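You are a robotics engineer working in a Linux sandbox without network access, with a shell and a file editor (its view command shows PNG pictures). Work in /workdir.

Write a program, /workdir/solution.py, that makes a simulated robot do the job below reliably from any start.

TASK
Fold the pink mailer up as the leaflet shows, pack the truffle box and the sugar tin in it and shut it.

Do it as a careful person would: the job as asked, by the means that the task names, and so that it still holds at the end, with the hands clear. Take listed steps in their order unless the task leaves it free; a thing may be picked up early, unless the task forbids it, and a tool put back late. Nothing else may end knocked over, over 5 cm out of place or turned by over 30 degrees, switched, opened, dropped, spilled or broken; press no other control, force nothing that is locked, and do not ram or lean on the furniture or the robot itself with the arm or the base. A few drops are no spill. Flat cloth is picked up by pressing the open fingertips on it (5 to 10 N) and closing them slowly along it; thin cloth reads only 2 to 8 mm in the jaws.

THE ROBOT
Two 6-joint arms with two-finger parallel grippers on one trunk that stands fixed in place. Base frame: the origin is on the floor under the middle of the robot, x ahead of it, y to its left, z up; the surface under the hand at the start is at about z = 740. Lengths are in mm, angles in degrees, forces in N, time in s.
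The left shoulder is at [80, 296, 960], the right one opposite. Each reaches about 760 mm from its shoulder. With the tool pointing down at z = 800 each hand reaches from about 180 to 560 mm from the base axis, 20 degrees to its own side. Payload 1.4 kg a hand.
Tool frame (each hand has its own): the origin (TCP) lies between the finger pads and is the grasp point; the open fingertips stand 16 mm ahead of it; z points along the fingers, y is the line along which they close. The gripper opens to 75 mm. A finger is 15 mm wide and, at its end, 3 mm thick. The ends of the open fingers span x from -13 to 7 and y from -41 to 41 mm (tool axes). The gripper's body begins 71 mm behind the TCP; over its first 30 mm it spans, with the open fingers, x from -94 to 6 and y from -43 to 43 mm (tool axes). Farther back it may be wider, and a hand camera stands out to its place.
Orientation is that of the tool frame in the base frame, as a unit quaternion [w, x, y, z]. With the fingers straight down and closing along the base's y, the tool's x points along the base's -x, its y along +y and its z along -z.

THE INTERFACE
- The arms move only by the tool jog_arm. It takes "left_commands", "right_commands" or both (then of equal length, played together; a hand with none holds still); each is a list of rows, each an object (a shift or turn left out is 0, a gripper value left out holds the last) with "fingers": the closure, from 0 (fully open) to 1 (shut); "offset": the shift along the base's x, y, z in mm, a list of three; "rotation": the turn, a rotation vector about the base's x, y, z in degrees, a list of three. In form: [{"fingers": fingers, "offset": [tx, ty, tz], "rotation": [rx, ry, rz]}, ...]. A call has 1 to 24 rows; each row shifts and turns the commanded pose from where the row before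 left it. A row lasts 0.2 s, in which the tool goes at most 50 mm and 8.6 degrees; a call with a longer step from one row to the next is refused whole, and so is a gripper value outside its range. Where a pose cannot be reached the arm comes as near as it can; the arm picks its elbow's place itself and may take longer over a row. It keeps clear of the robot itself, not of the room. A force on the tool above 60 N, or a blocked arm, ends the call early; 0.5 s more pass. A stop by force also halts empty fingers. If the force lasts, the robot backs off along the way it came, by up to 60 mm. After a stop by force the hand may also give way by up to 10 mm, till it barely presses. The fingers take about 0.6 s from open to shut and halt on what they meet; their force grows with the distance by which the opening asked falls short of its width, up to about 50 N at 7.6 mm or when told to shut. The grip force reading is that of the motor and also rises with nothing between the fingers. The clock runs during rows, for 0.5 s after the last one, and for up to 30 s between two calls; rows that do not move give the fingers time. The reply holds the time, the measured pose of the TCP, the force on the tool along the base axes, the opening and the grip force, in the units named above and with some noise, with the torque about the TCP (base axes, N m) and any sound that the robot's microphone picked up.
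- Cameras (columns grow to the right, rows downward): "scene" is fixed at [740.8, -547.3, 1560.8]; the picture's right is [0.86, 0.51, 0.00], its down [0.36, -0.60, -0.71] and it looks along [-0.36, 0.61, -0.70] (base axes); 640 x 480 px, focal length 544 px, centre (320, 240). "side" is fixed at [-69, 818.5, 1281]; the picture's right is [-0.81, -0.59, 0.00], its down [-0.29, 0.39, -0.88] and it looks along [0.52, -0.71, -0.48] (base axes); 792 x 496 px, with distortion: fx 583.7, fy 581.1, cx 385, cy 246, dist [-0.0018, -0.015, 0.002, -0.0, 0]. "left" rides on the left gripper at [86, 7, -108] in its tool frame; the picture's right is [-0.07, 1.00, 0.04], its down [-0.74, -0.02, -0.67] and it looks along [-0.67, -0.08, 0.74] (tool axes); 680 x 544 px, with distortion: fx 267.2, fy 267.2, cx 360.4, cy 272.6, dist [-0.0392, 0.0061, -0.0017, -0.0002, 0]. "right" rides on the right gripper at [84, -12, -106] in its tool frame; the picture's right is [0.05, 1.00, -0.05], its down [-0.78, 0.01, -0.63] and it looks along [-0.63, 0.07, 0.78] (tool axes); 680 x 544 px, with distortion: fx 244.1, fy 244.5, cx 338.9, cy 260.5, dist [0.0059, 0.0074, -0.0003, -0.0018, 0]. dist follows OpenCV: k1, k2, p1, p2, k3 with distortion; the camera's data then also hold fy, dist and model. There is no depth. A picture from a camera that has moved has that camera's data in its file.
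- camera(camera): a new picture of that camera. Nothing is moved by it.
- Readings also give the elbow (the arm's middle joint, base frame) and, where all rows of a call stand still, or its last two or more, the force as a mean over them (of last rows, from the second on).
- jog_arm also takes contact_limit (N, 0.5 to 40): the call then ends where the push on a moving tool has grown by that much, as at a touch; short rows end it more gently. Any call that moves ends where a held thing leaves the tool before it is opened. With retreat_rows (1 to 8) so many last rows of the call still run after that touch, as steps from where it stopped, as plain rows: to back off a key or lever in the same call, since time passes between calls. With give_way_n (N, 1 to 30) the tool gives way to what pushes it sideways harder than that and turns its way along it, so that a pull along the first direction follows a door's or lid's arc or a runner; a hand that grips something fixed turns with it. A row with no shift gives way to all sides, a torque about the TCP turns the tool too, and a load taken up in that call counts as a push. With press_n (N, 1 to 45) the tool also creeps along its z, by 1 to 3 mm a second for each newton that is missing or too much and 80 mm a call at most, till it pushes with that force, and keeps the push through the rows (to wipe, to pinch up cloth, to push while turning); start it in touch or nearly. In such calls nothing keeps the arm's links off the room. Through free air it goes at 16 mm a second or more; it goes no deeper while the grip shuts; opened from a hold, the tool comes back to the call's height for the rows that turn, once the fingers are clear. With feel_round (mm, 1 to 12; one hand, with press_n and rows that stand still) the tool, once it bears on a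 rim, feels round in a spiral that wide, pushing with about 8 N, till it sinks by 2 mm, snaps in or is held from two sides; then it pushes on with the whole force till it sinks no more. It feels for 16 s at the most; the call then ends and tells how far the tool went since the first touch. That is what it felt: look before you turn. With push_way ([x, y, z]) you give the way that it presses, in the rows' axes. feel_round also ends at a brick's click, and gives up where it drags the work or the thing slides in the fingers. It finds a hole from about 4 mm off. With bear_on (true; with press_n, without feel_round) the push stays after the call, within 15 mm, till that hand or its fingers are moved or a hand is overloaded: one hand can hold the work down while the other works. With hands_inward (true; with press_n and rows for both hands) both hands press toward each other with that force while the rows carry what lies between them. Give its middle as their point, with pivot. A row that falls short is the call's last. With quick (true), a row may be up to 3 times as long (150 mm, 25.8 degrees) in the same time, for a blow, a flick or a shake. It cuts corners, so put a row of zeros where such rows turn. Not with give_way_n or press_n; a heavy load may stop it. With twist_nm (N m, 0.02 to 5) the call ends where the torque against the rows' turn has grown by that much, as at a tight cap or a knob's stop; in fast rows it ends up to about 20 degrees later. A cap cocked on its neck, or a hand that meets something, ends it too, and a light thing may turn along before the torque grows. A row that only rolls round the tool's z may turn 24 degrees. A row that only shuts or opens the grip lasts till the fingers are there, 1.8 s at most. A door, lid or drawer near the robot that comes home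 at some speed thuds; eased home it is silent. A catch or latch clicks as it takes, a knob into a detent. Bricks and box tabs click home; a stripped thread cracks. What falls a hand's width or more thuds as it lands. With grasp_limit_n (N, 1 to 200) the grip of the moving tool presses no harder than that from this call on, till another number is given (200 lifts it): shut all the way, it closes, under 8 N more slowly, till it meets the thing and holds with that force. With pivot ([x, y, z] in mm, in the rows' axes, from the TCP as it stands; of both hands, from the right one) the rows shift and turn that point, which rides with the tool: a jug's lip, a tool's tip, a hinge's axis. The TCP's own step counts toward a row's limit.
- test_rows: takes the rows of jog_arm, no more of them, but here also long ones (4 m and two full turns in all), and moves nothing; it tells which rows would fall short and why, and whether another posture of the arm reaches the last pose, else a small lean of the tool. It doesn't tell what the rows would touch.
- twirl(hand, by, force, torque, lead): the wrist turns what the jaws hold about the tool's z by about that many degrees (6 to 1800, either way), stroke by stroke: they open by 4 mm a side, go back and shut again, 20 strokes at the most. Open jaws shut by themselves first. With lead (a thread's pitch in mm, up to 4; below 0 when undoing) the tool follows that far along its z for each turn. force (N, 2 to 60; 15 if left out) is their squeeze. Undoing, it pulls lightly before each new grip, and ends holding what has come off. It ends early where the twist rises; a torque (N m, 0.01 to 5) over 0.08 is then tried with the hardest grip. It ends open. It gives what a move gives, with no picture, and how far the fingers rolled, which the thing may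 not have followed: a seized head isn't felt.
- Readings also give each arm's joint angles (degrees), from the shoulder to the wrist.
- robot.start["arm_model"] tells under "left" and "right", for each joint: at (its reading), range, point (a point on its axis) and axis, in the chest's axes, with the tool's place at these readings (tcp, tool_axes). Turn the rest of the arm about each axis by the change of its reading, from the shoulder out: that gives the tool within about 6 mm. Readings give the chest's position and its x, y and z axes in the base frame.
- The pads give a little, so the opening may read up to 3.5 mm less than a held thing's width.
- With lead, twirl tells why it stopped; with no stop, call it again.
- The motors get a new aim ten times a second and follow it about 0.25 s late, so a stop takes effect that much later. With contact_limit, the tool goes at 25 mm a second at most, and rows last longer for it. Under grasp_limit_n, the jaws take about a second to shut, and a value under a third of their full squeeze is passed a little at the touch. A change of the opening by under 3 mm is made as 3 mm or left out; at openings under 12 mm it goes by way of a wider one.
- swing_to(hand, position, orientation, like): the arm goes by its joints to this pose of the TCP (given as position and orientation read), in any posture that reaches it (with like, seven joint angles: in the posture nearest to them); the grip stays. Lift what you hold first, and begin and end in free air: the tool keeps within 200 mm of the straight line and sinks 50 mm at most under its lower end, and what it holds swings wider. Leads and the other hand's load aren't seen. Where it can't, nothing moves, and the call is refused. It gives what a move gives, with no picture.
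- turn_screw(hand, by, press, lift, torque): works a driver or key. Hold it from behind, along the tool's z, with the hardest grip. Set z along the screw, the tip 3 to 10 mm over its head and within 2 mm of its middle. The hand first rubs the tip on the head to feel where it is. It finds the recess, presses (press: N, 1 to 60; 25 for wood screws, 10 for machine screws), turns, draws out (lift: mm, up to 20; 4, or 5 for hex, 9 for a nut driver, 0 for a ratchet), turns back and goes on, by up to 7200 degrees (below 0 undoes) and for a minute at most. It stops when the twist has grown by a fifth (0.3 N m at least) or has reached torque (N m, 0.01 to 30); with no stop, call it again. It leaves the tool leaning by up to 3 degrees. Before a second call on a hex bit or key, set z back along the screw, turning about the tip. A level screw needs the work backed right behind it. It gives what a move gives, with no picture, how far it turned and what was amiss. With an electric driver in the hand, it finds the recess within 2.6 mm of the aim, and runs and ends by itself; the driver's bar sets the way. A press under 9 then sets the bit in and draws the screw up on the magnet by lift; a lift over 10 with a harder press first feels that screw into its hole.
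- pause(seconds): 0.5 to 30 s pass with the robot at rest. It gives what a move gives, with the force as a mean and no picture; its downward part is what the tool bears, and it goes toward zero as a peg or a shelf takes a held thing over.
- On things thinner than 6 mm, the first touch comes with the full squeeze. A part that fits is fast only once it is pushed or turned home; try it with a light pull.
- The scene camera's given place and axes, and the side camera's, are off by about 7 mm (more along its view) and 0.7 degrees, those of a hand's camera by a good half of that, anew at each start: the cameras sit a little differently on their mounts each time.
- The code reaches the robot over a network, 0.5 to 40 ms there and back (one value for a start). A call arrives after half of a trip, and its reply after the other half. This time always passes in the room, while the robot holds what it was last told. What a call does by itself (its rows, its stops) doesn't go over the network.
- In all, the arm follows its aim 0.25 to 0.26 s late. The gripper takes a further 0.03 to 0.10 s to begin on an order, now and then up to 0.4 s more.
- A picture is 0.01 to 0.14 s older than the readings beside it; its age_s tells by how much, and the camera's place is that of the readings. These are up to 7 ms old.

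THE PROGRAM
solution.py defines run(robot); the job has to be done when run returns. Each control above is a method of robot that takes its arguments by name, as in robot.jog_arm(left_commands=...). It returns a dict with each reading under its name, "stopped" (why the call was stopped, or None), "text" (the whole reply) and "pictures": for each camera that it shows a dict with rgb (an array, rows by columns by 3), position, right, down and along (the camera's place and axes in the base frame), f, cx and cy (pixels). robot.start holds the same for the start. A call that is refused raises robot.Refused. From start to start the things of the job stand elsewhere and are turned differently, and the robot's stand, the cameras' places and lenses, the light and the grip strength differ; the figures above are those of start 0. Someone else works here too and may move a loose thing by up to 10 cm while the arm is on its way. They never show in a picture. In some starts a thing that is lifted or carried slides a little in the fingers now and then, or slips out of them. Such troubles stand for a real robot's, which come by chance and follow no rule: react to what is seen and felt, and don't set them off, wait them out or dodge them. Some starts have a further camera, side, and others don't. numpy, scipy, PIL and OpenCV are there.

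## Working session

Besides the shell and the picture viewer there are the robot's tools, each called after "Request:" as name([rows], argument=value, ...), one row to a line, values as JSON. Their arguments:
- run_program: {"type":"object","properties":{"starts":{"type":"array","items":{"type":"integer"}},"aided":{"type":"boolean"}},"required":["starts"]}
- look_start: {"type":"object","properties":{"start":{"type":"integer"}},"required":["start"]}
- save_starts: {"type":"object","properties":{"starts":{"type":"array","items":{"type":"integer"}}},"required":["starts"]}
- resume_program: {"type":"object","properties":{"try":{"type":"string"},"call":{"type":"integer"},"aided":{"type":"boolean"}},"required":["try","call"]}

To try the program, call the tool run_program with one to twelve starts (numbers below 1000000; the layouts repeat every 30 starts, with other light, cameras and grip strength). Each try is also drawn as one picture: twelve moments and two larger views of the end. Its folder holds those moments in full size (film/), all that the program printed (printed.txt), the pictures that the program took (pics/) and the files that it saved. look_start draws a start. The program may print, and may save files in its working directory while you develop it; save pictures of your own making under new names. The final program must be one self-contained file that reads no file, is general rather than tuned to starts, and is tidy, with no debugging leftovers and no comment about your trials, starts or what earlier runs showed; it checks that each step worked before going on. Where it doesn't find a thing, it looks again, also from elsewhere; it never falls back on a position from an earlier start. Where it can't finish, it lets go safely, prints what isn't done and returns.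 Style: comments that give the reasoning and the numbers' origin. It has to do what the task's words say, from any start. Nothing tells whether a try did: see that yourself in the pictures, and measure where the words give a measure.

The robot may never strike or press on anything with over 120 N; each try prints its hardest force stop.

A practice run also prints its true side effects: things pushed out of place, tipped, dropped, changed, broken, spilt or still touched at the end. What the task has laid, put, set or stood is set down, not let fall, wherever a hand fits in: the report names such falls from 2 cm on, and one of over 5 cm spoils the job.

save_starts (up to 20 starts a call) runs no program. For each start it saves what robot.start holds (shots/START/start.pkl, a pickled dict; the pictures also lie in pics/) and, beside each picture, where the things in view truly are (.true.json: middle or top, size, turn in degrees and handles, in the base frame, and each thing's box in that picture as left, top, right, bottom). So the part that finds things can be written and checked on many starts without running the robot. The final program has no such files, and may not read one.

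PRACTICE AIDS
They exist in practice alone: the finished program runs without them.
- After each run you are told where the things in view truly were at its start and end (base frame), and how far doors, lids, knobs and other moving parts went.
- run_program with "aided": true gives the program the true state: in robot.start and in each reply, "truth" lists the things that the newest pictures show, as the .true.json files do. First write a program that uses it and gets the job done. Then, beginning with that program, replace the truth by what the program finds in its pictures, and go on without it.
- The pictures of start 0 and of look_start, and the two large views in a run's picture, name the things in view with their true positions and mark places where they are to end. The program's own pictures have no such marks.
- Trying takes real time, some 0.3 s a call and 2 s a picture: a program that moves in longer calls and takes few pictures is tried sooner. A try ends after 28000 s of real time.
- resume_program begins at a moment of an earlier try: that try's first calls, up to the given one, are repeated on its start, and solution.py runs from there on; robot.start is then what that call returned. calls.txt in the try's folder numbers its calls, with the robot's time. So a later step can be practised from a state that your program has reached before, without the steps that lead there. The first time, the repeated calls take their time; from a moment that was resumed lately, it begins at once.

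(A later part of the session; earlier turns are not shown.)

```bash
cd /workdir; ls; ls src dev; wc -l src/*; cat dev/mk.sh; cat dev/e.py; cat dev/harness.py
```

```text
__pycache__
dev
pics
runs
shots
solution.py
src
src_bak_102
start0
dev:
all.py
cal1.py
cam.py
cfit.py
dry.py
e.py
e_cal.py
e_full.py
e_scoop.py
ed.py
fake.py
feas.py
g.py
geo.py
gv.py
harness.py
hr.py
i_flaps_old.py
i_flaps_small_radius.py
k0.py
leaf.png
lib0.py
lib1.py
lk.py
m.png
mk.sh
mont.py
p.py
rect.png
rect.py
seq.py
sheet0.png
sheet1.png
t.py
t1.py
t2.py
tab.py
top.py
use.py
v1.py
v2.py
v3.py
v4.py
v5.py
vis0.py

src:
a_geometry.py
b_mailer.py
c_vision.py
d_calibration.py
e_motion.py
f_table.py
g_survey.py
h_strokes.py
i_flaps.py
j1_goods.py
j2_place.py
k_lid.py
m_job.py
   156 src/a_geometry.py
   137 src/b_mailer.py
   242 src/c_vision.py
    84 src/d_calibration.py
   319 src/e_motion.py
   129 src/f_table.py
   155 src/g_survey.py
   145 src/h_strokes.py
   380 src/i_flaps.py
   215 src/j1_goods.py
   181 src/j2_place.py
    92 src/k_lid.py
   115 src/m_job.py
  2350 total
#!/bin/bash
cd /workdir; cat src/*.py dev/harness.py dev/seq.py dev/e.py > solution.py; python -m py_compile solution.py
def main(robot): go(Rig(Wrap(robot)))
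# ---- development harness (not part of the final program) ----
import pickle, os, time, traceback
np.set_printoptions(precision=1,suppress=True,linewidth=200)
SHORT={p.name:''.join(w[0] for w in p.name.split()) for p in PANELS}
class Wrap:
    def __init__(s,robot,n=0): s.r=robot; s.start=robot.start; s.Refused=robot.Refused; s.n=n; s.truth={}; s.pics=[]; s.t=0
    def __getattr__(s,k):
        def f(**kw):
            s.n+=1; r=getattr(s.r,k)(**kw); s.t=r.get('t',s.t)
            if k=='camera': s.truth.update({t['name']:t for t in r.get('truth') or []}); s.pic=r['pictures'][kw['camera']]
            for l in r['text'].split('\n'):
                if not l.startswith(('left_','right_','chest','t:')): open('texts.txt','a').write('%d %s\n'%(s.n,l[:300]))
                if re.search('sound|short|click|heard|thud|microph',l): debug('  #%d'%s.n,l[:200])
            return r
        return f
QUIET=()
FMT='%s=%.0f'
def angs(d): return ' '.join(FMT%(SHORT[k],v) for k,v in d.items() if abs(v)>.7 and SHORT[k] not in QUIET)
def truth(rig,*cams,tag='',use=False,keep=False):
    R=rig.robot
    if R.start.get('truth') is None: return {}
    if cams and not keep: R.truth={}
    for c in cams: R.camera(camera=c); cv2.imwrite('p%03d_%s.jpg'%(R.n,c),np.asarray(R.pic['rgb'],np.uint8)[...,::-1])
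    m=R.truth.get('pink mailer'); A={p.name:R.truth['pink mailer '+p.name]['now'] for p in PANELS[1:] if 'pink mailer '+p.name in R.truth}
    if m: debug('  #%d TRUE'%R.n,tag,[int(v) for v in m['centre']],int(m['yaw']),m['tilt'] or '',angs(A))
    if use: rig.mailer=rig.mailer.folded(A)
    return A
def show(rig,arm,tag=''):
    M=rig.mailer; debug('  #%d'%rig.robot.n,tag,arm.side[0],place(inverse(M.pose),arm.point),'err',M.axes.T@(arm.point-arm.aim.point),'push',M.axes.T@arm.push,'w',arm.gap)
_look=look
def tangles(R): return {p.name:R.truth['pink mailer '+p.name]['now'] for p in PANELS[1:] if 'pink mailer '+p.name in R.truth}
def look(rig,*arms,**kw):
    R=rig.robot; R.truth={}; guess=rig.mailer; got=[]
    def spy(f):
        def g(a):
            v=f(a); got.append(({**R.pic,'rgb':cv2.imencode('.png',np.asarray(R.pic['rgb'],np.uint8),[cv2.IMWRITE_PNG_COMPRESSION,1])[1]},getattr(a,'side',None),v.pose,v.anchor,np.packbits(v.hidden))); return v
        return g
    rig.view,rig.fixed_view=spy(rig.view),spy(rig.fixed_view); r=0
    try: r=_look(rig,*arms,**kw)
    finally:
        del rig.view,rig.fixed_view
        pickle.dump(dict(views=got,pose=guess.pose,angles=guess.angles,kw=kw,truth=R.truth,out=(rig.mailer.pose,rig.mailer.angles)),open('look%03d.pkl'%R.n,'wb'))
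        M=rig.mailer; T=M.folded(tangles(R))
        debug('#%d look'%R.n,''.join(a.side[0] for a in arms),'%.2f'%r,M.middle[:2],'%.1f'%heading(M.axes[:,0]),*['%s=%.0f'%(SHORT[k],M.bend(k))+('(%+.0f)'%(M.bend(k)-T.bend(k)) if R.truth else '') for k in kw.get('creases') or {}])
    return r
def pack_state(o):
    if isinstance(o,(list,tuple)): return type(o)(pack_state(x) for x in o)
    if isinstance(o,dict): return {k:pack_state(v) for k,v in o.items()}
    if type(o).__name__ in globals() and hasattr(o,'__dict__'): return {'__cls':type(o).__name__,**{k:pack_state(v) for k,v in o.__dict__.items() if k not in('robot','arms','shapes')}}
    return o
def unpack_state(o):
    if isinstance(o,(list,tuple)): return type(o)(unpack_state(x) for x in o)
    if isinstance(o,dict):
        d={k:unpack_state(v) for k,v in o.items() if k!='__cls'}
        if '__cls' not in o: return d
        x=object.__new__(globals()[o['__cls']]); x.__dict__.update(d)
        if o['__cls']=='Aim': x.shapes={}
        if o['__cls']=='Mailer': x.__init__(x.pose,x.angles)
        return x
    return o
def save(rig,name):
    pickle.dump((rig.robot.n,pack_state(rig)),open('ck_%s.pkl'%name,'wb')); open('cks.txt','a').write('%s %d %.0f\n'%(name,rig.robot.n,rig.robot.t))
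def restore(robot,run,name):
    import glob
    n,st=pickle.load(open(glob.glob('/workdir/runs/%s*/ck_%s.pkl'%(run,name))[0],'rb')); rig=unpack_state(st); rig.arms=[rig.left,rig.right]
    for a in rig.arms: a.__dict__.setdefault('load',None)
    for k,v in dict(surroundings=None,goods={},packed={},dropped={},latched=[],attempt=0,fixed_poses={}).items(): rig.__dict__.setdefault(k,v)
    if robot: rig.robot=Wrap(robot,n)
    return rig
VERBOSE=False
def debug(*a):
    t=re.sub(' +',' ',' '.join(str({k:v for k,v in x.items() if isinstance(v,(int,float,str))} if isinstance(x,dict) else x) for x in a)).replace('[ ','[')
    open('log.txt','a').write(t+'\n')
    if VERBOSE: print(t)
def note(*a): open('notes.txt','a').write(' '.join(str({k:v for k,v in x.items() if isinstance(v,(int,float,str))} if isinstance(x,dict) else x) for x in a)+'\n')
_Step=Step.__init__
def _si(s,text,action,is_done,creases=()):
    def act():
        rig=action.args[0]; name=''.join(w[0] for w in text.split() if w!='the'); debug('==',text,rig.attempt)
        try: action()
        finally:
            if rig.robot.start.get('truth') is not None: truth(rig,'scene',keep=True)
        save(rig,name+(str(rig.attempt) if rig.attempt else ''))
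        if not is_done(): print('not done:',text,angs({k:rig.mailer.angles[k] for k in creases}))
        if name==UNTIL: raise SystemExit(0)
    _Step(s,text,act,is_done,creases)
Step.__init__=_si; UNTIL=None
_survey=survey
def survey(rig):
    if rig.surroundings is None: _survey(rig); save(rig,'cal')
def go(rig):
    global Rig; R0=Rig; Rig=lambda robot:rig
    try: _run(rig.robot)
    finally: Rig=R0
_Tr=Trouble.__init__
def _ti(s,t): _Tr(s,t); debug('TROUBLE',t,*[f.name for f in traceback.extract_stack()[-7:-1]])
Trouble.__init__=_ti
def bname(i):
    n=len(FINGER_BALLS)
    if i<FINGERS: return 'f(%d,%d)'%(FINGER_BALLS[i%n,0],FINGER_BALLS[i%n,2])
    if i<GRIPPER: return 'h(%d,%d)'%(HAND_BALLS[i-FINGERS,0],HAND_BALLS[i-FINGERS,2])
    return 'link%d'%(i-len(RADII))
def why(rig,aims,M=None,touching=(),lim=10):
    M=M or rig.mailer; out=[]; sh=[a.shape_at(b) for a,b in aims.items()]
    for (c,told,own),al,(a,aim) in zip(sh,(touching,()),aims.items()):
        s=a.side[0]; w=a.joints_for(aim); out+=[(own,s+' own %s'%np.round(w[0]+w[1]).astype(int))]
        d=(c[:,2]-RADII)[FINGERS:]-rig.table-8; out+=[(d.min(),s+' table '+bname(d.argmin()+FINGERS))]
        for p in PANELS:
            d=M.distance(c,[n for n in PANEL if n!=p.name])-RADII; d[FINGERS:]-=3; d[:FINGERS]*=2
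            if p.name in [*M.lying(),*al]: d[:FINGERS]=99
            out+=[(d.min(),s+' %s %s'%(SHORT[p.name],bname(d.argmin())))]
    if len(sh)==2:
        for k in (0,1):
            d=cdist(sh[0][k],sh[1][k])-RADII-RADII[:,None]-(3,22)[k]
            if k: d[:GRIPPER,:GRIPPER]=99
            i,j=np.unravel_index(d.argmin(),d.shape); out+=[(d.min(),'arms %s %s'%(bname(i),bname(j)))]
    return '; '.join('%.0f %s'%o for o in sorted(out)[:3] if o[0]<lim)
def whys(rig,arm,stroke,touching,hold=None,lim=8):
    last=None
    for i,(aim,st) in enumerate(stroke):
        w=why(rig,{arm:aim,**({rig.other(arm):hold} if hold else {})},st,touching,lim)
        if w and w!=last: print(' ',i,w)
        last=w
def explain(room,option):
    import sys
    f=sys._getframe(2).f_locals; debug('   room %.0f'%room,sys._getframe(2).f_code.co_name)
    if 'holder' not in f: return
    rig,arm=f['rig'],f['arm']
    if option is None: return
    plan,_,above,hold=option; W=[(why(rig,{arm:aim,rig.other(arm):braced(hold,aim)},st,f['touching'],6),i) for i,(aim,st) in enumerate(plan(rig.mailer))]
    W+=[(why(rig,{arm:aim,rig.other(arm):above},st,f['touching'],6),'above') for aim,st in coarse_first(plan(rig.mailer))[:2]]
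    W=[(w,str(i)) for w,i in W]
    debug('  ',min(((int(w.split()[0]),i,w) for w,i in W if w),default='')[1:],place(inverse(rig.mailer.pose),hold.point)[:2],rig.mailer.axes.T@hold.axes[:,2]*10)
def explain_travel(rig,arm,best,a,b):
    if best[1] is None: return debug('   travel: none',a,b)
    o=rig.other(arm); r=[rig.room(arm,x,o.aim) for x in best[1]]; i=int(np.argmin(r))
    debug('   travel %s %.0f ends %.0f %.0f at %d/%d'%(arm.side[0],best[0],a,b,i,len(r)),why(rig,{arm:best[1][i],o:o.aim},None,(),max(r[i]+3,3)))
_run=run
def run(robot):
    try: main(robot)
    except Exception as e: print('FAIL',repr(e),[(f.name,f.lineno) for f in traceback.extract_tb(e.__traceback__)][2:]); raise SystemExit(1)
CHUNK=0
_work=work
def work(rig,arm,*aims,**o):
    if len(aims)<10 or not CHUNK: return _work(rig,arm,*aims,**o)
    for i in range(0,len(aims),CHUNK):
        _work(rig,arm,*aims[i:i+CHUNK],**o); show(rig,arm); truth(rig,arm.side,*CAMS)
CAMS=()
_View=View.__init__
def _vi(s,p): _View(s,p); s.pic=p
View.__init__=_vi
def dump_views(name,views,**extra):
    pickle.dump(dict(views=[({**v.pic,'rgb':cv2.imencode('.png',np.asarray(v.pic['rgb'],np.uint8))[1]},getattr(v,'side',None),v.pose,v.anchor,np.packbits(v.hidden)) for v in views],**extra),open(name,'wb'))
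def load_views(f):
    d=pickle.load(open(f,'rb')); V=[]
    for p,side,pose,anchor,hid in d['views']:
        v=View({**p,'rgb':cv2.imdecode(p['rgb'],1)}); v.side,v.pose,v.anchor=side,pose,anchor; v.hidden=np.unpackbits(hid)[:v.hidden.size].reshape(v.hidden.shape)
        v.doubt=vec(1.5,1.5,1.5,.35,.35,.35) if side else vec(1,1,1,.3,.3,.2)
        V.append(v)
    return V,d
def seen(rig,arm,tag=''):
    "true tool pose relative to the mailer, from the hand's picture"
    v=rig.view(arm); v.doubt=v.doubt*4; M=rig.mailer.folded({p.name:rig.robot.truth['pink mailer '+p.name]['now'] for p in PANELS[1:] if 'pink mailer '+p.name in rig.robot.truth})
    s=[fit_mailer([v],M,.01) for _ in range(2)][-1][1]; T=inverse(M.pose)@v.pose@inverse(arm.calibration.mount(v.mount)); A=inverse(M.pose)@arm.aim.pose
    print('  #%d'%rig.robot.n,tag,'seen',place(T,arm.aim.at),'rot',change_between(A,T)[3:],'%.2f'%s,'est',place(inverse(M.pose),arm.point),'push',M.axes.T@arm.push,angs(M.angles))
def seen(rig,arm,tag='',_s=seen):
    c=arm.correction; _s(rig,arm,tag); arm.correction=c
```

Request:
run_program(starts=[13,4], aided=true)

```text
start 13: the program ran to its end; ended at 1310 s after 727 calls; force stops 0; side effects: none; picture: runs/103_start13/film.png
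truly, at the start (base frame, mm): pink mailer middle [412.0, 200.0, 737.0], turned -68.0 degrees; truffle box middle [496.0, 504.0, 747.0], turned 157.0 degrees; pink mailer inside top [416.0, 202.0, 738.0], turned -68.0 degrees; sugar tin middle [649.0, -118.0, 744.0], turned -13.0 degrees; copper post middle [240.0, 666.0, 766.0], turned -37.0 degrees; copper post middle [281.0, 595.0, 766.0], turned -32.0 degrees; battery middle [482.0, -380.0, 750.0], turned -73.0 degrees; battery rest middle [501.0, -375.0, 743.0], turned -73.0 degrees; copper post middle [249.0, 780.0, 766.0], turned 69.0 degrees; battery middle [520.0, -369.0, 750.0], turned -73.0 degrees; copper post middle [179.0, 807.0, 766.0], turned -10.0 degrees; marquee heart middle [599.0, -525.0, 748.0], turned -87.0 degrees; napkin holder middle [435.0, 789.0, 750.0], turned -75.0 degrees; pink mailer left inner wall middle [336.0, 385.0, 737.0], turned to -0.0 degrees (shut 90.0, open 0.0); white globe middle [663.0, -269.0, 760.0], turned 14.0 degrees; white globe middle [649.0, -212.0, 760.0], turned 14.0 degrees
truly, at the end (base frame, mm): pink mailer middle [430.0, -14.0, 737.0], turned -102.0 degrees; truffle box middle [452.0, -24.0, 750.0], turned 80.0 degrees; pink mailer inside top [434.0, -15.0, 738.0], turned -102.0 degrees; sugar tin middle [394.0, -58.0, 747.0], turned -66.0 degrees; battery middle [481.0, -382.0, 750.0], turned -73.0 degrees; pink mailer right lid wing middle [448.0, -105.0, 862.0], turned to 82.2 degrees (shut 90.0, open 0.0); battery rest middle [500.0, -376.0, 743.0], turned -73.0 degrees; battery middle [518.0, -371.0, 750.0], turned -73.0 degrees; pink mailer right wall top middle [412.0, -102.0, 804.0], turned to 87.2 degrees (shut 90.0, open 0.0); copper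 post middle [281.0, 595.0, 766.0], turned -32.0 degrees; pink mailer right outer wall middle [411.0, -105.0, 771.0], turned to 89.6 degrees (shut 90.0, open 0.0); pink mailer right front ear middle [380.0, -95.0, 769.0], turned to 89.5 degrees (shut 90.0, open 0.0); pink mailer right inner wall middle [412.0, -98.0, 771.0], turned to 92.2 degrees (shut 90.0, open 0.0); pink mailer left lid wing middle [492.0, 73.0, 862.0], turned to 51.3 degrees (shut 90.0, open 0.0); pink mailer left wall top middle [449.0, 74.0, 804.0], turned to 92.4 degrees (shut 90.0, open 0.0); pink mailer left front ear middle [417.0, 81.0, 769.0], turned to 89.5 degrees (shut 90.0, open 0.0)
truly, parts that move: pink mailer left inner wall turns from 90 (shut) to 0 (open) degrees: -0 at the start, -0 to 128.4 on the way, 87 at the end; pink mailer left wall top turns from 90 (shut) to 0 (open) degrees: -0 at the start, -0 to 94.2 on the way, 92.4 at the end; pink mailer left outer wall turns from 90 (shut) to 0 (open) degrees: -0 at the start, -0 to 90.5 on the way, 89.6 at the end; pink mailer left front ear turns from 90 (shut) to 0 (open) degrees: -0 at the start, -75.6 to 150.6 on the way, 89.5 at the end; pink mailer left back ear turns from 90 (shut) to 0 (open) degrees: 0 at the start, 0 to 152 on the way, 89.5 at the end; pink mailer front wall turns from 90 (shut) to 0 (open) degrees: 0 at the start, 0 to 160.4 on the way, 89.8 at the end; pink mailer back wall turns from 90 (shut) to 0 (open) degrees: -0 at the start, -3.3 to 92.3 on the way, 89.5 at the end; pink mailer left lid wing turns from 90 (shut) to 0 (open) degrees: 0 at the start, -0.3 to 89.1 on the way, 51.3 at the end
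Calibrated on 17 pictures to 3.7 mm.
not done: fold the front wall fw=39
not done: fold the left front ear fw=80 lfe=-32
not done: fold the right front ear fw=76 rfe=-33
not done: lift the right inner wall riw=1
Could not raise the right outer wall: the mailer is not as it was expected.
Could not fold the left lid wing: the mailer is not as it was expected.
not done: fold the left lid wing l=-2 llw=28
Could not fold the left lid wing: the mailer is not as it was expected.
Could not fold the left lid wing: the mailer is not as it was expected.
not done: fold the left lid wing l=-2 llw=53
Giving up: 5 attempts to fold the left lid wing have failed. Not done: fold the left lid wing, fold the tuck flap, shut the lid.

start 4: the program ran to its end; ended at 282 s after 164 calls; force stops 0; side effects: none; picture: runs/103_start4/film.png
truly, at the start (base frame, mm): pink mailer middle [333.0, 15.0, 734.0], turned -102.0 degrees; truffle box middle [288.0, 256.0, 743.0], turned -140.0 degrees; pink mailer inside top [337.0, 14.0, 735.0], turned -102.0 degrees; sugar tin middle [386.0, -351.0, 742.0], turned -141.0 degrees; pink mailer left outer wall middle [360.0, 140.0, 734.0], turned to -0.0 degrees (shut 90.0, open 0.0); pink mailer left wall top middle [367.0, 176.0, 734.0], turned to -0.0 degrees (shut 90.0, open 0.0); pink mailer left inner wall middle [375.0, 211.0, 734.0], turned to -0.0 degrees (shut 90.0, open 0.0); pink mailer left back ear middle [446.0, 110.0, 734.0], turned to 0.0 degrees (shut 90.0, open 0.0); pink mailer left front ear middle [268.0, 148.0, 734.0], turned to -0.0 degrees (shut 90.0, open 0.0); pink mailer right outer wall middle [306.0, -109.0, 734.0], turned to -0.0 degrees (shut 90.0, open 0.0); pink mailer right wall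 top middle [299.0, -145.0, 734.0], turned to 0.0 degrees (shut 90.0, open 0.0); pink mailer right inner wall middle [291.0, -180.0, 734.0], turned to 0.0 degrees (shut 90.0, open 0.0); pink mailer right back ear middle [398.0, -117.0, 734.0], turned to 0.0 degrees (shut 90.0, open 0.0); pink mailer back wall middle [424.0, -4.0, 734.0], turned to -0.0 degrees (shut 90.0, open 0.0); pink mailer right front ear middle [220.0, -79.0, 734.0], turned to -0.0 degrees (shut 90.0, open 0.0); pink mailer front wall middle [243.0, 35.0, 734.0], turned to 0.0 degrees (shut 90.0, open 0.0)
truly, at the end (base frame, mm): pink mailer middle [333.0, 15.0, 734.0], turned -102.0 degrees; truffle box middle [288.0, 256.0, 743.0], turned -140.0 degrees; pink mailer inside top [337.0, 14.0, 735.0], turned -102.0 degrees; sugar tin middle [386.0, -351.0, 742.0], turned -141.0 degrees; battery middle [348.0, -421.0, 747.0], turned -29.0 degrees; white globe middle [500.0, -358.0, 758.0], turned -16.0 degrees; battery rest middle [338.0, -439.0, 740.0], turned -29.0 degrees; battery middle [328.0, -457.0, 747.0], turned -29.0 degrees; white globe middle [484.0, -417.0, 758.0], turned -16.0 degrees; copper post middle [195.0, 462.0, 763.0], turned -27.0 degrees; pink mailer left inner wall middle [375.0, 211.0, 734.0], turned to -0.0 degrees (shut 90.0, open 0.0); pink mailer right inner wall middle [291.0, -180.0, 734.0], turned to -0.0 degrees (shut 90.0, open 0.0); globe holder middle [522.0, -396.0, 738.0], turned -106.0 degrees; white globe middle [559.0, -374.0, 758.0], turned -16.0 degrees; pink mailer left wall top middle [367.0, 176.0, 734.0], turned to -0.0 degrees (shut 90.0, open 0.0); white globe middle [543.0, -434.0, 758.0], turned -16.0 degrees
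truly, parts that move: pink mailer left outer wall turns from 90 (shut) to 0 (open) degrees: -0 at the start, -0 to -0 on the way, 0 at the end; pink mailer left wall top turns from 90 (shut) to 0 (open) degrees: -0 at the start, -0 to -0 on the way, -0 at the end; pink mailer left inner wall turns from 90 (shut) to 0 (open) degrees: -0 at the start, -0 to -0 on the way, -0 at the end; pink mailer left back ear turns from 90 (shut) to 0 (open) degrees: 0 at the start, 0 to 0 on the way, 0 at the end; pink mailer left front ear turns from 90 (shut) to 0 (open) degrees: -0 at the start, -0 to -0 on the way, -0 at the end; pink mailer right outer wall turns from 90 (shut) to 0 (open) degrees: -0 at the start, -0 to -0 on the way, 0 at the end; pink mailer right wall top turns from 90 (shut) to 0 (open) degrees: 0 at the start, 0 to 0 on the way, -0 at the end; pink mailer right inner wall turns from 90 (shut) to 0 (open) degrees: 0 at the start, 0 to 0 on the way, -0 at the end
Trying again: the blank has moved.
Trying again: the blank has moved.
Giving up: the blank has moved. Not done: lift the left back ear, fold the left back ear, lift the right back ear, fold the right back ear, lift the front wall, fold the front wall, fold the left front ear, fold the right front ear, lift the left inner wall, lift the right inner wall, raise the left outer wall, raise the right outer wall, close the right side, close the left side, pack the truffle box, pack the sugar tin, fold the right lid wing, fold the left lid wing, fold the tuck flap, shut the lid.
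```

```bash
cd /workdir; cat runs/103_start4/log.txt | head -40; cat src/g_survey.py
```

```text
 travel r -3 ends 21 34 at 0/16 22 r own [30 17 84 77 0 30]
TROUBLE the blank has moved run do_job persist survey survey check_still
TROUBLE the blank has moved run do_job persist survey survey check_still
TROUBLE the blank has moved run do_job persist survey survey check_still
# ------------------------------------------------------------------------------------------------
# Looking round.
# ------------------------------------------------------------------------------------------------

CAMERA_PLACE = vec(86, 0, -108)
CLEAR_SIGHT = unit((-0.45, 0, 0.89))  # the middle of what the hand does not hide from its camera


def sighting(target, axes, distance, gap=OPEN):
    """The aim from which the hand's camera sees a point from this far."""
    return Aim(target - distance * axes @ CLEAR_SIGHT + axes @ (TIP - CAMERA_PLACE), axes, gap)


def calibration_aims(rig, arm, count=9):
    """Postures that show the blank and differ as much as they can, in a short round."""
    target = rig.mailer.point(0, 50, 0)
    homeward = heading(arm_root(arm.side) - target)
    choices = [sighting(target, tool_axes(homeward + turn, lean), distance) for turn in range(-100, 101, 25)
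               for lean in itertools.product((-35, -15, 5, 25), (-35, -12, 12, 35)) for distance in (290, 370)]
    choices = [aim for aim in choices if aim.point[2] > rig.table + 120 and 260 < aim.point[0] < 540
               and rig.room(arm, aim, rig.other(arm).aim) > 20]
    joints = vec(arm.joints, *(arm.joints_for(aim)[0] for aim in choices))
    apart, picked = cdist(*[joints * vec(3, 2, 1.5, 1, 1.2, 0.6)] * 2), [0]
    for _ in range(min(count, len(choices))):
        picked.append(int(apart[picked].min(0).argmax()))
    tour = [picked.pop(0)]
    while picked:
        tour.append(picked.pop(int(np.abs(joints[picked] - joints[tour[-1]]).max(1).argmin())))
    return [choices[i - 1] for i in tour[1:]]


def adopt_calibration(rig, views, touches=()):
    calibrations, blank, miss = calibrate(views, touches, rig.mailer.pose)
    for view in (*views, *touches):
        view.pose = blank @ inverse(rig.mailer.pose) @ view.pose
    rig.mailer = Mailer(blank)
    for arm in rig.arms:
        arm.calibration = calibrations[arm.side]
        arm.correction = arm.calibration.root
        arm.aim_here()
    return miss


def fitted(view, blank):
    """Fits a view's pose to the blank.  Gives the view in a list, which is empty if it does not fit."""
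    fit_mailer([view], blank, 0.01)
    return [view] if fit_mailer([view], blank, 0.01)[1] > 0.65 else []


def touch_blank(rig, arm):
    """A view with the fingertips resting on the blank, which tells how far they are from the camera."""
    points = sorted((rig.mailer.point(x, y, HALF_CARD) for x in (-50, 0, 50) for y in (-30, 30)),
                    key=lambda point: norm(point - arm_root(arm.side)))
    hold = choose((aim for point in points for aim in presses(rig, arm, point, 3, 0)), lambda aim: [rig.room(arm, aim)])
    rig.travel(arm, hold.slack(40 * EZ))
    rig.move(arm, hold.slack(), hold.but(force=-3 * EZ), speed=10)
    view = rig.view(arm)
    view.doubt = view.doubt * 2
    rig.move(arm, hold.slack(), hold.slack(60 * EZ))
    rig.park(arm)
    return fitted(view, rig.mailer)


def blank_in_scene(rig):
    view = rig.fixed_view("scene")
    return fit_mailer([view], Mailer(search_blank([view], 741.5)[0]), 15)[0].pose


def survey(rig):
    """Finds the blank, calibrates arms and cameras on it, and maps the table."""
    def check_still():
        if norm(change_between(first_seen, blank_in_scene(rig))) > 8:
            raise Trouble("the blank has moved")

    pose, score = search_blank(rig.all_views(), 741.5)
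    if score < 0.4:
        raise Trouble("the flat blank is not to be seen")
    rig.mailer, views = Mailer(pose), []
    rig.park(*rig.arms)
    first_seen = blank_in_scene(rig)
    for arm in rig.arms:
        for aim in calibration_aims(rig, arm):
            rig.travel(arm, aim)
            view = rig.view(arm)
            yaw = round(heading(rig.mailer.axes[:, 0]))
            seen = search_blank([view], rig.mailer.middle[2], range(yaw - 9, yaw + 10, 3))[0]
            view.pose, view.doubt = rig.mailer.pose @ inverse(seen) @ view.pose, vec(8, 8, 8, 2, 2, 2)
            views += fitted(view, rig.mailer)
        rig.park(arm)
    check_still()
    if min(sum(view.side == side for view in views) for side in SIDES) < 5:
        raise Trouble("too few pictures show the blank clearly")
    adopt_calibration(rig, views)
    touches = [view for arm in rig.arms for view in touch_blank(rig, arm)]
    check_still()
    miss = adopt_calibration(rig, views, touches)
    print(f"Calibrated on {len(views)} pictures to {miss:.1f} mm.")
    map_table(rig, views)


def map_table(rig, views):
    """Finds the goods and whatever else is on the table."""
    now = [*map(rig.view, rig.arms)]
    for name in rig.fixed_cameras:
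        view = rig.fixed_view(name)
        view.doubt = view.doubt * 2
        if fitted(view, rig.mailer):
            rig.fixed_poses[name] = view.pose
            now.append(view)
    for name in (BOX, TIN):
        if good := find_good(views + now, name, rig.table):
            rig.goods[name] = good
        else:
            seek(rig, name, rig.mailer.middle)
    earlier = list(rig.goods.values())
    follow_goods(rig, now)
    rig.surroundings = Surroundings(views + now, rig.mailer, [*earlier, *rig.goods.values()])


def follow_goods(rig, views):
    """Notes where a good has gone if someone has moved it."""
    for name, good in rig.goods.items():
        seen = find_good(views, name, rig.table)
        if seen and 20 < norm(seen.middle - good.middle) < 130:
            debug("moved", name, good.middle, seen.middle)
            rig.goods[name] = seen


def look(rig, *arms, shift=4, creases=()):
    """Measures the mailer anew from where these hands are, and corrects their own places by the same fit."""
    views = [*map(rig.view, arms), *map(rig.fixed_view, ["scene"] if creases else [])]
    given = [view.pose for view in views]
    mailer, share = measure(views, rig.mailer, shift, creases) if creases else fit_mailer(views, rig.mailer, shift)
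    if share < 0.45:
        raise Trouble("the mailer is not as it was expected")
    rig.mailer = mailer
    for arm, view, pose in zip(arms, views, given):
        arm.correction = view.pose @ inverse(pose) @ arm.calibration.root
    follow_goods(rig, views[len(arms):])
    return share


def relocate(rig, creases):
    """Finds the mailer anew, first from afar and then with both hands' cameras on it."""
    rig.park(*rig.arms)
    views = rig.all_views()
    rig.mailer = measure(views, search_mailer(views, rig.mailer), 8, creases)[0]
    follow_goods(rig, views)
    for arm in rig.arms:
        aims = (sighting(rig.mailer.point(0, 20, 60), tool_axes(180 + turn * arm.sign, (-lean, -lean * arm.sign)), distance)
                for distance in (340, 380, 300) for lean in (10, 20, 0) for turn in (45, 20, 70))
        rig.travel(arm, choose(aims, lambda aim: [rig.room(arm, aim, rig.other(arm).aim)], enough=25))
    look(rig, *rig.arms, shift=8, creases=creases)
```

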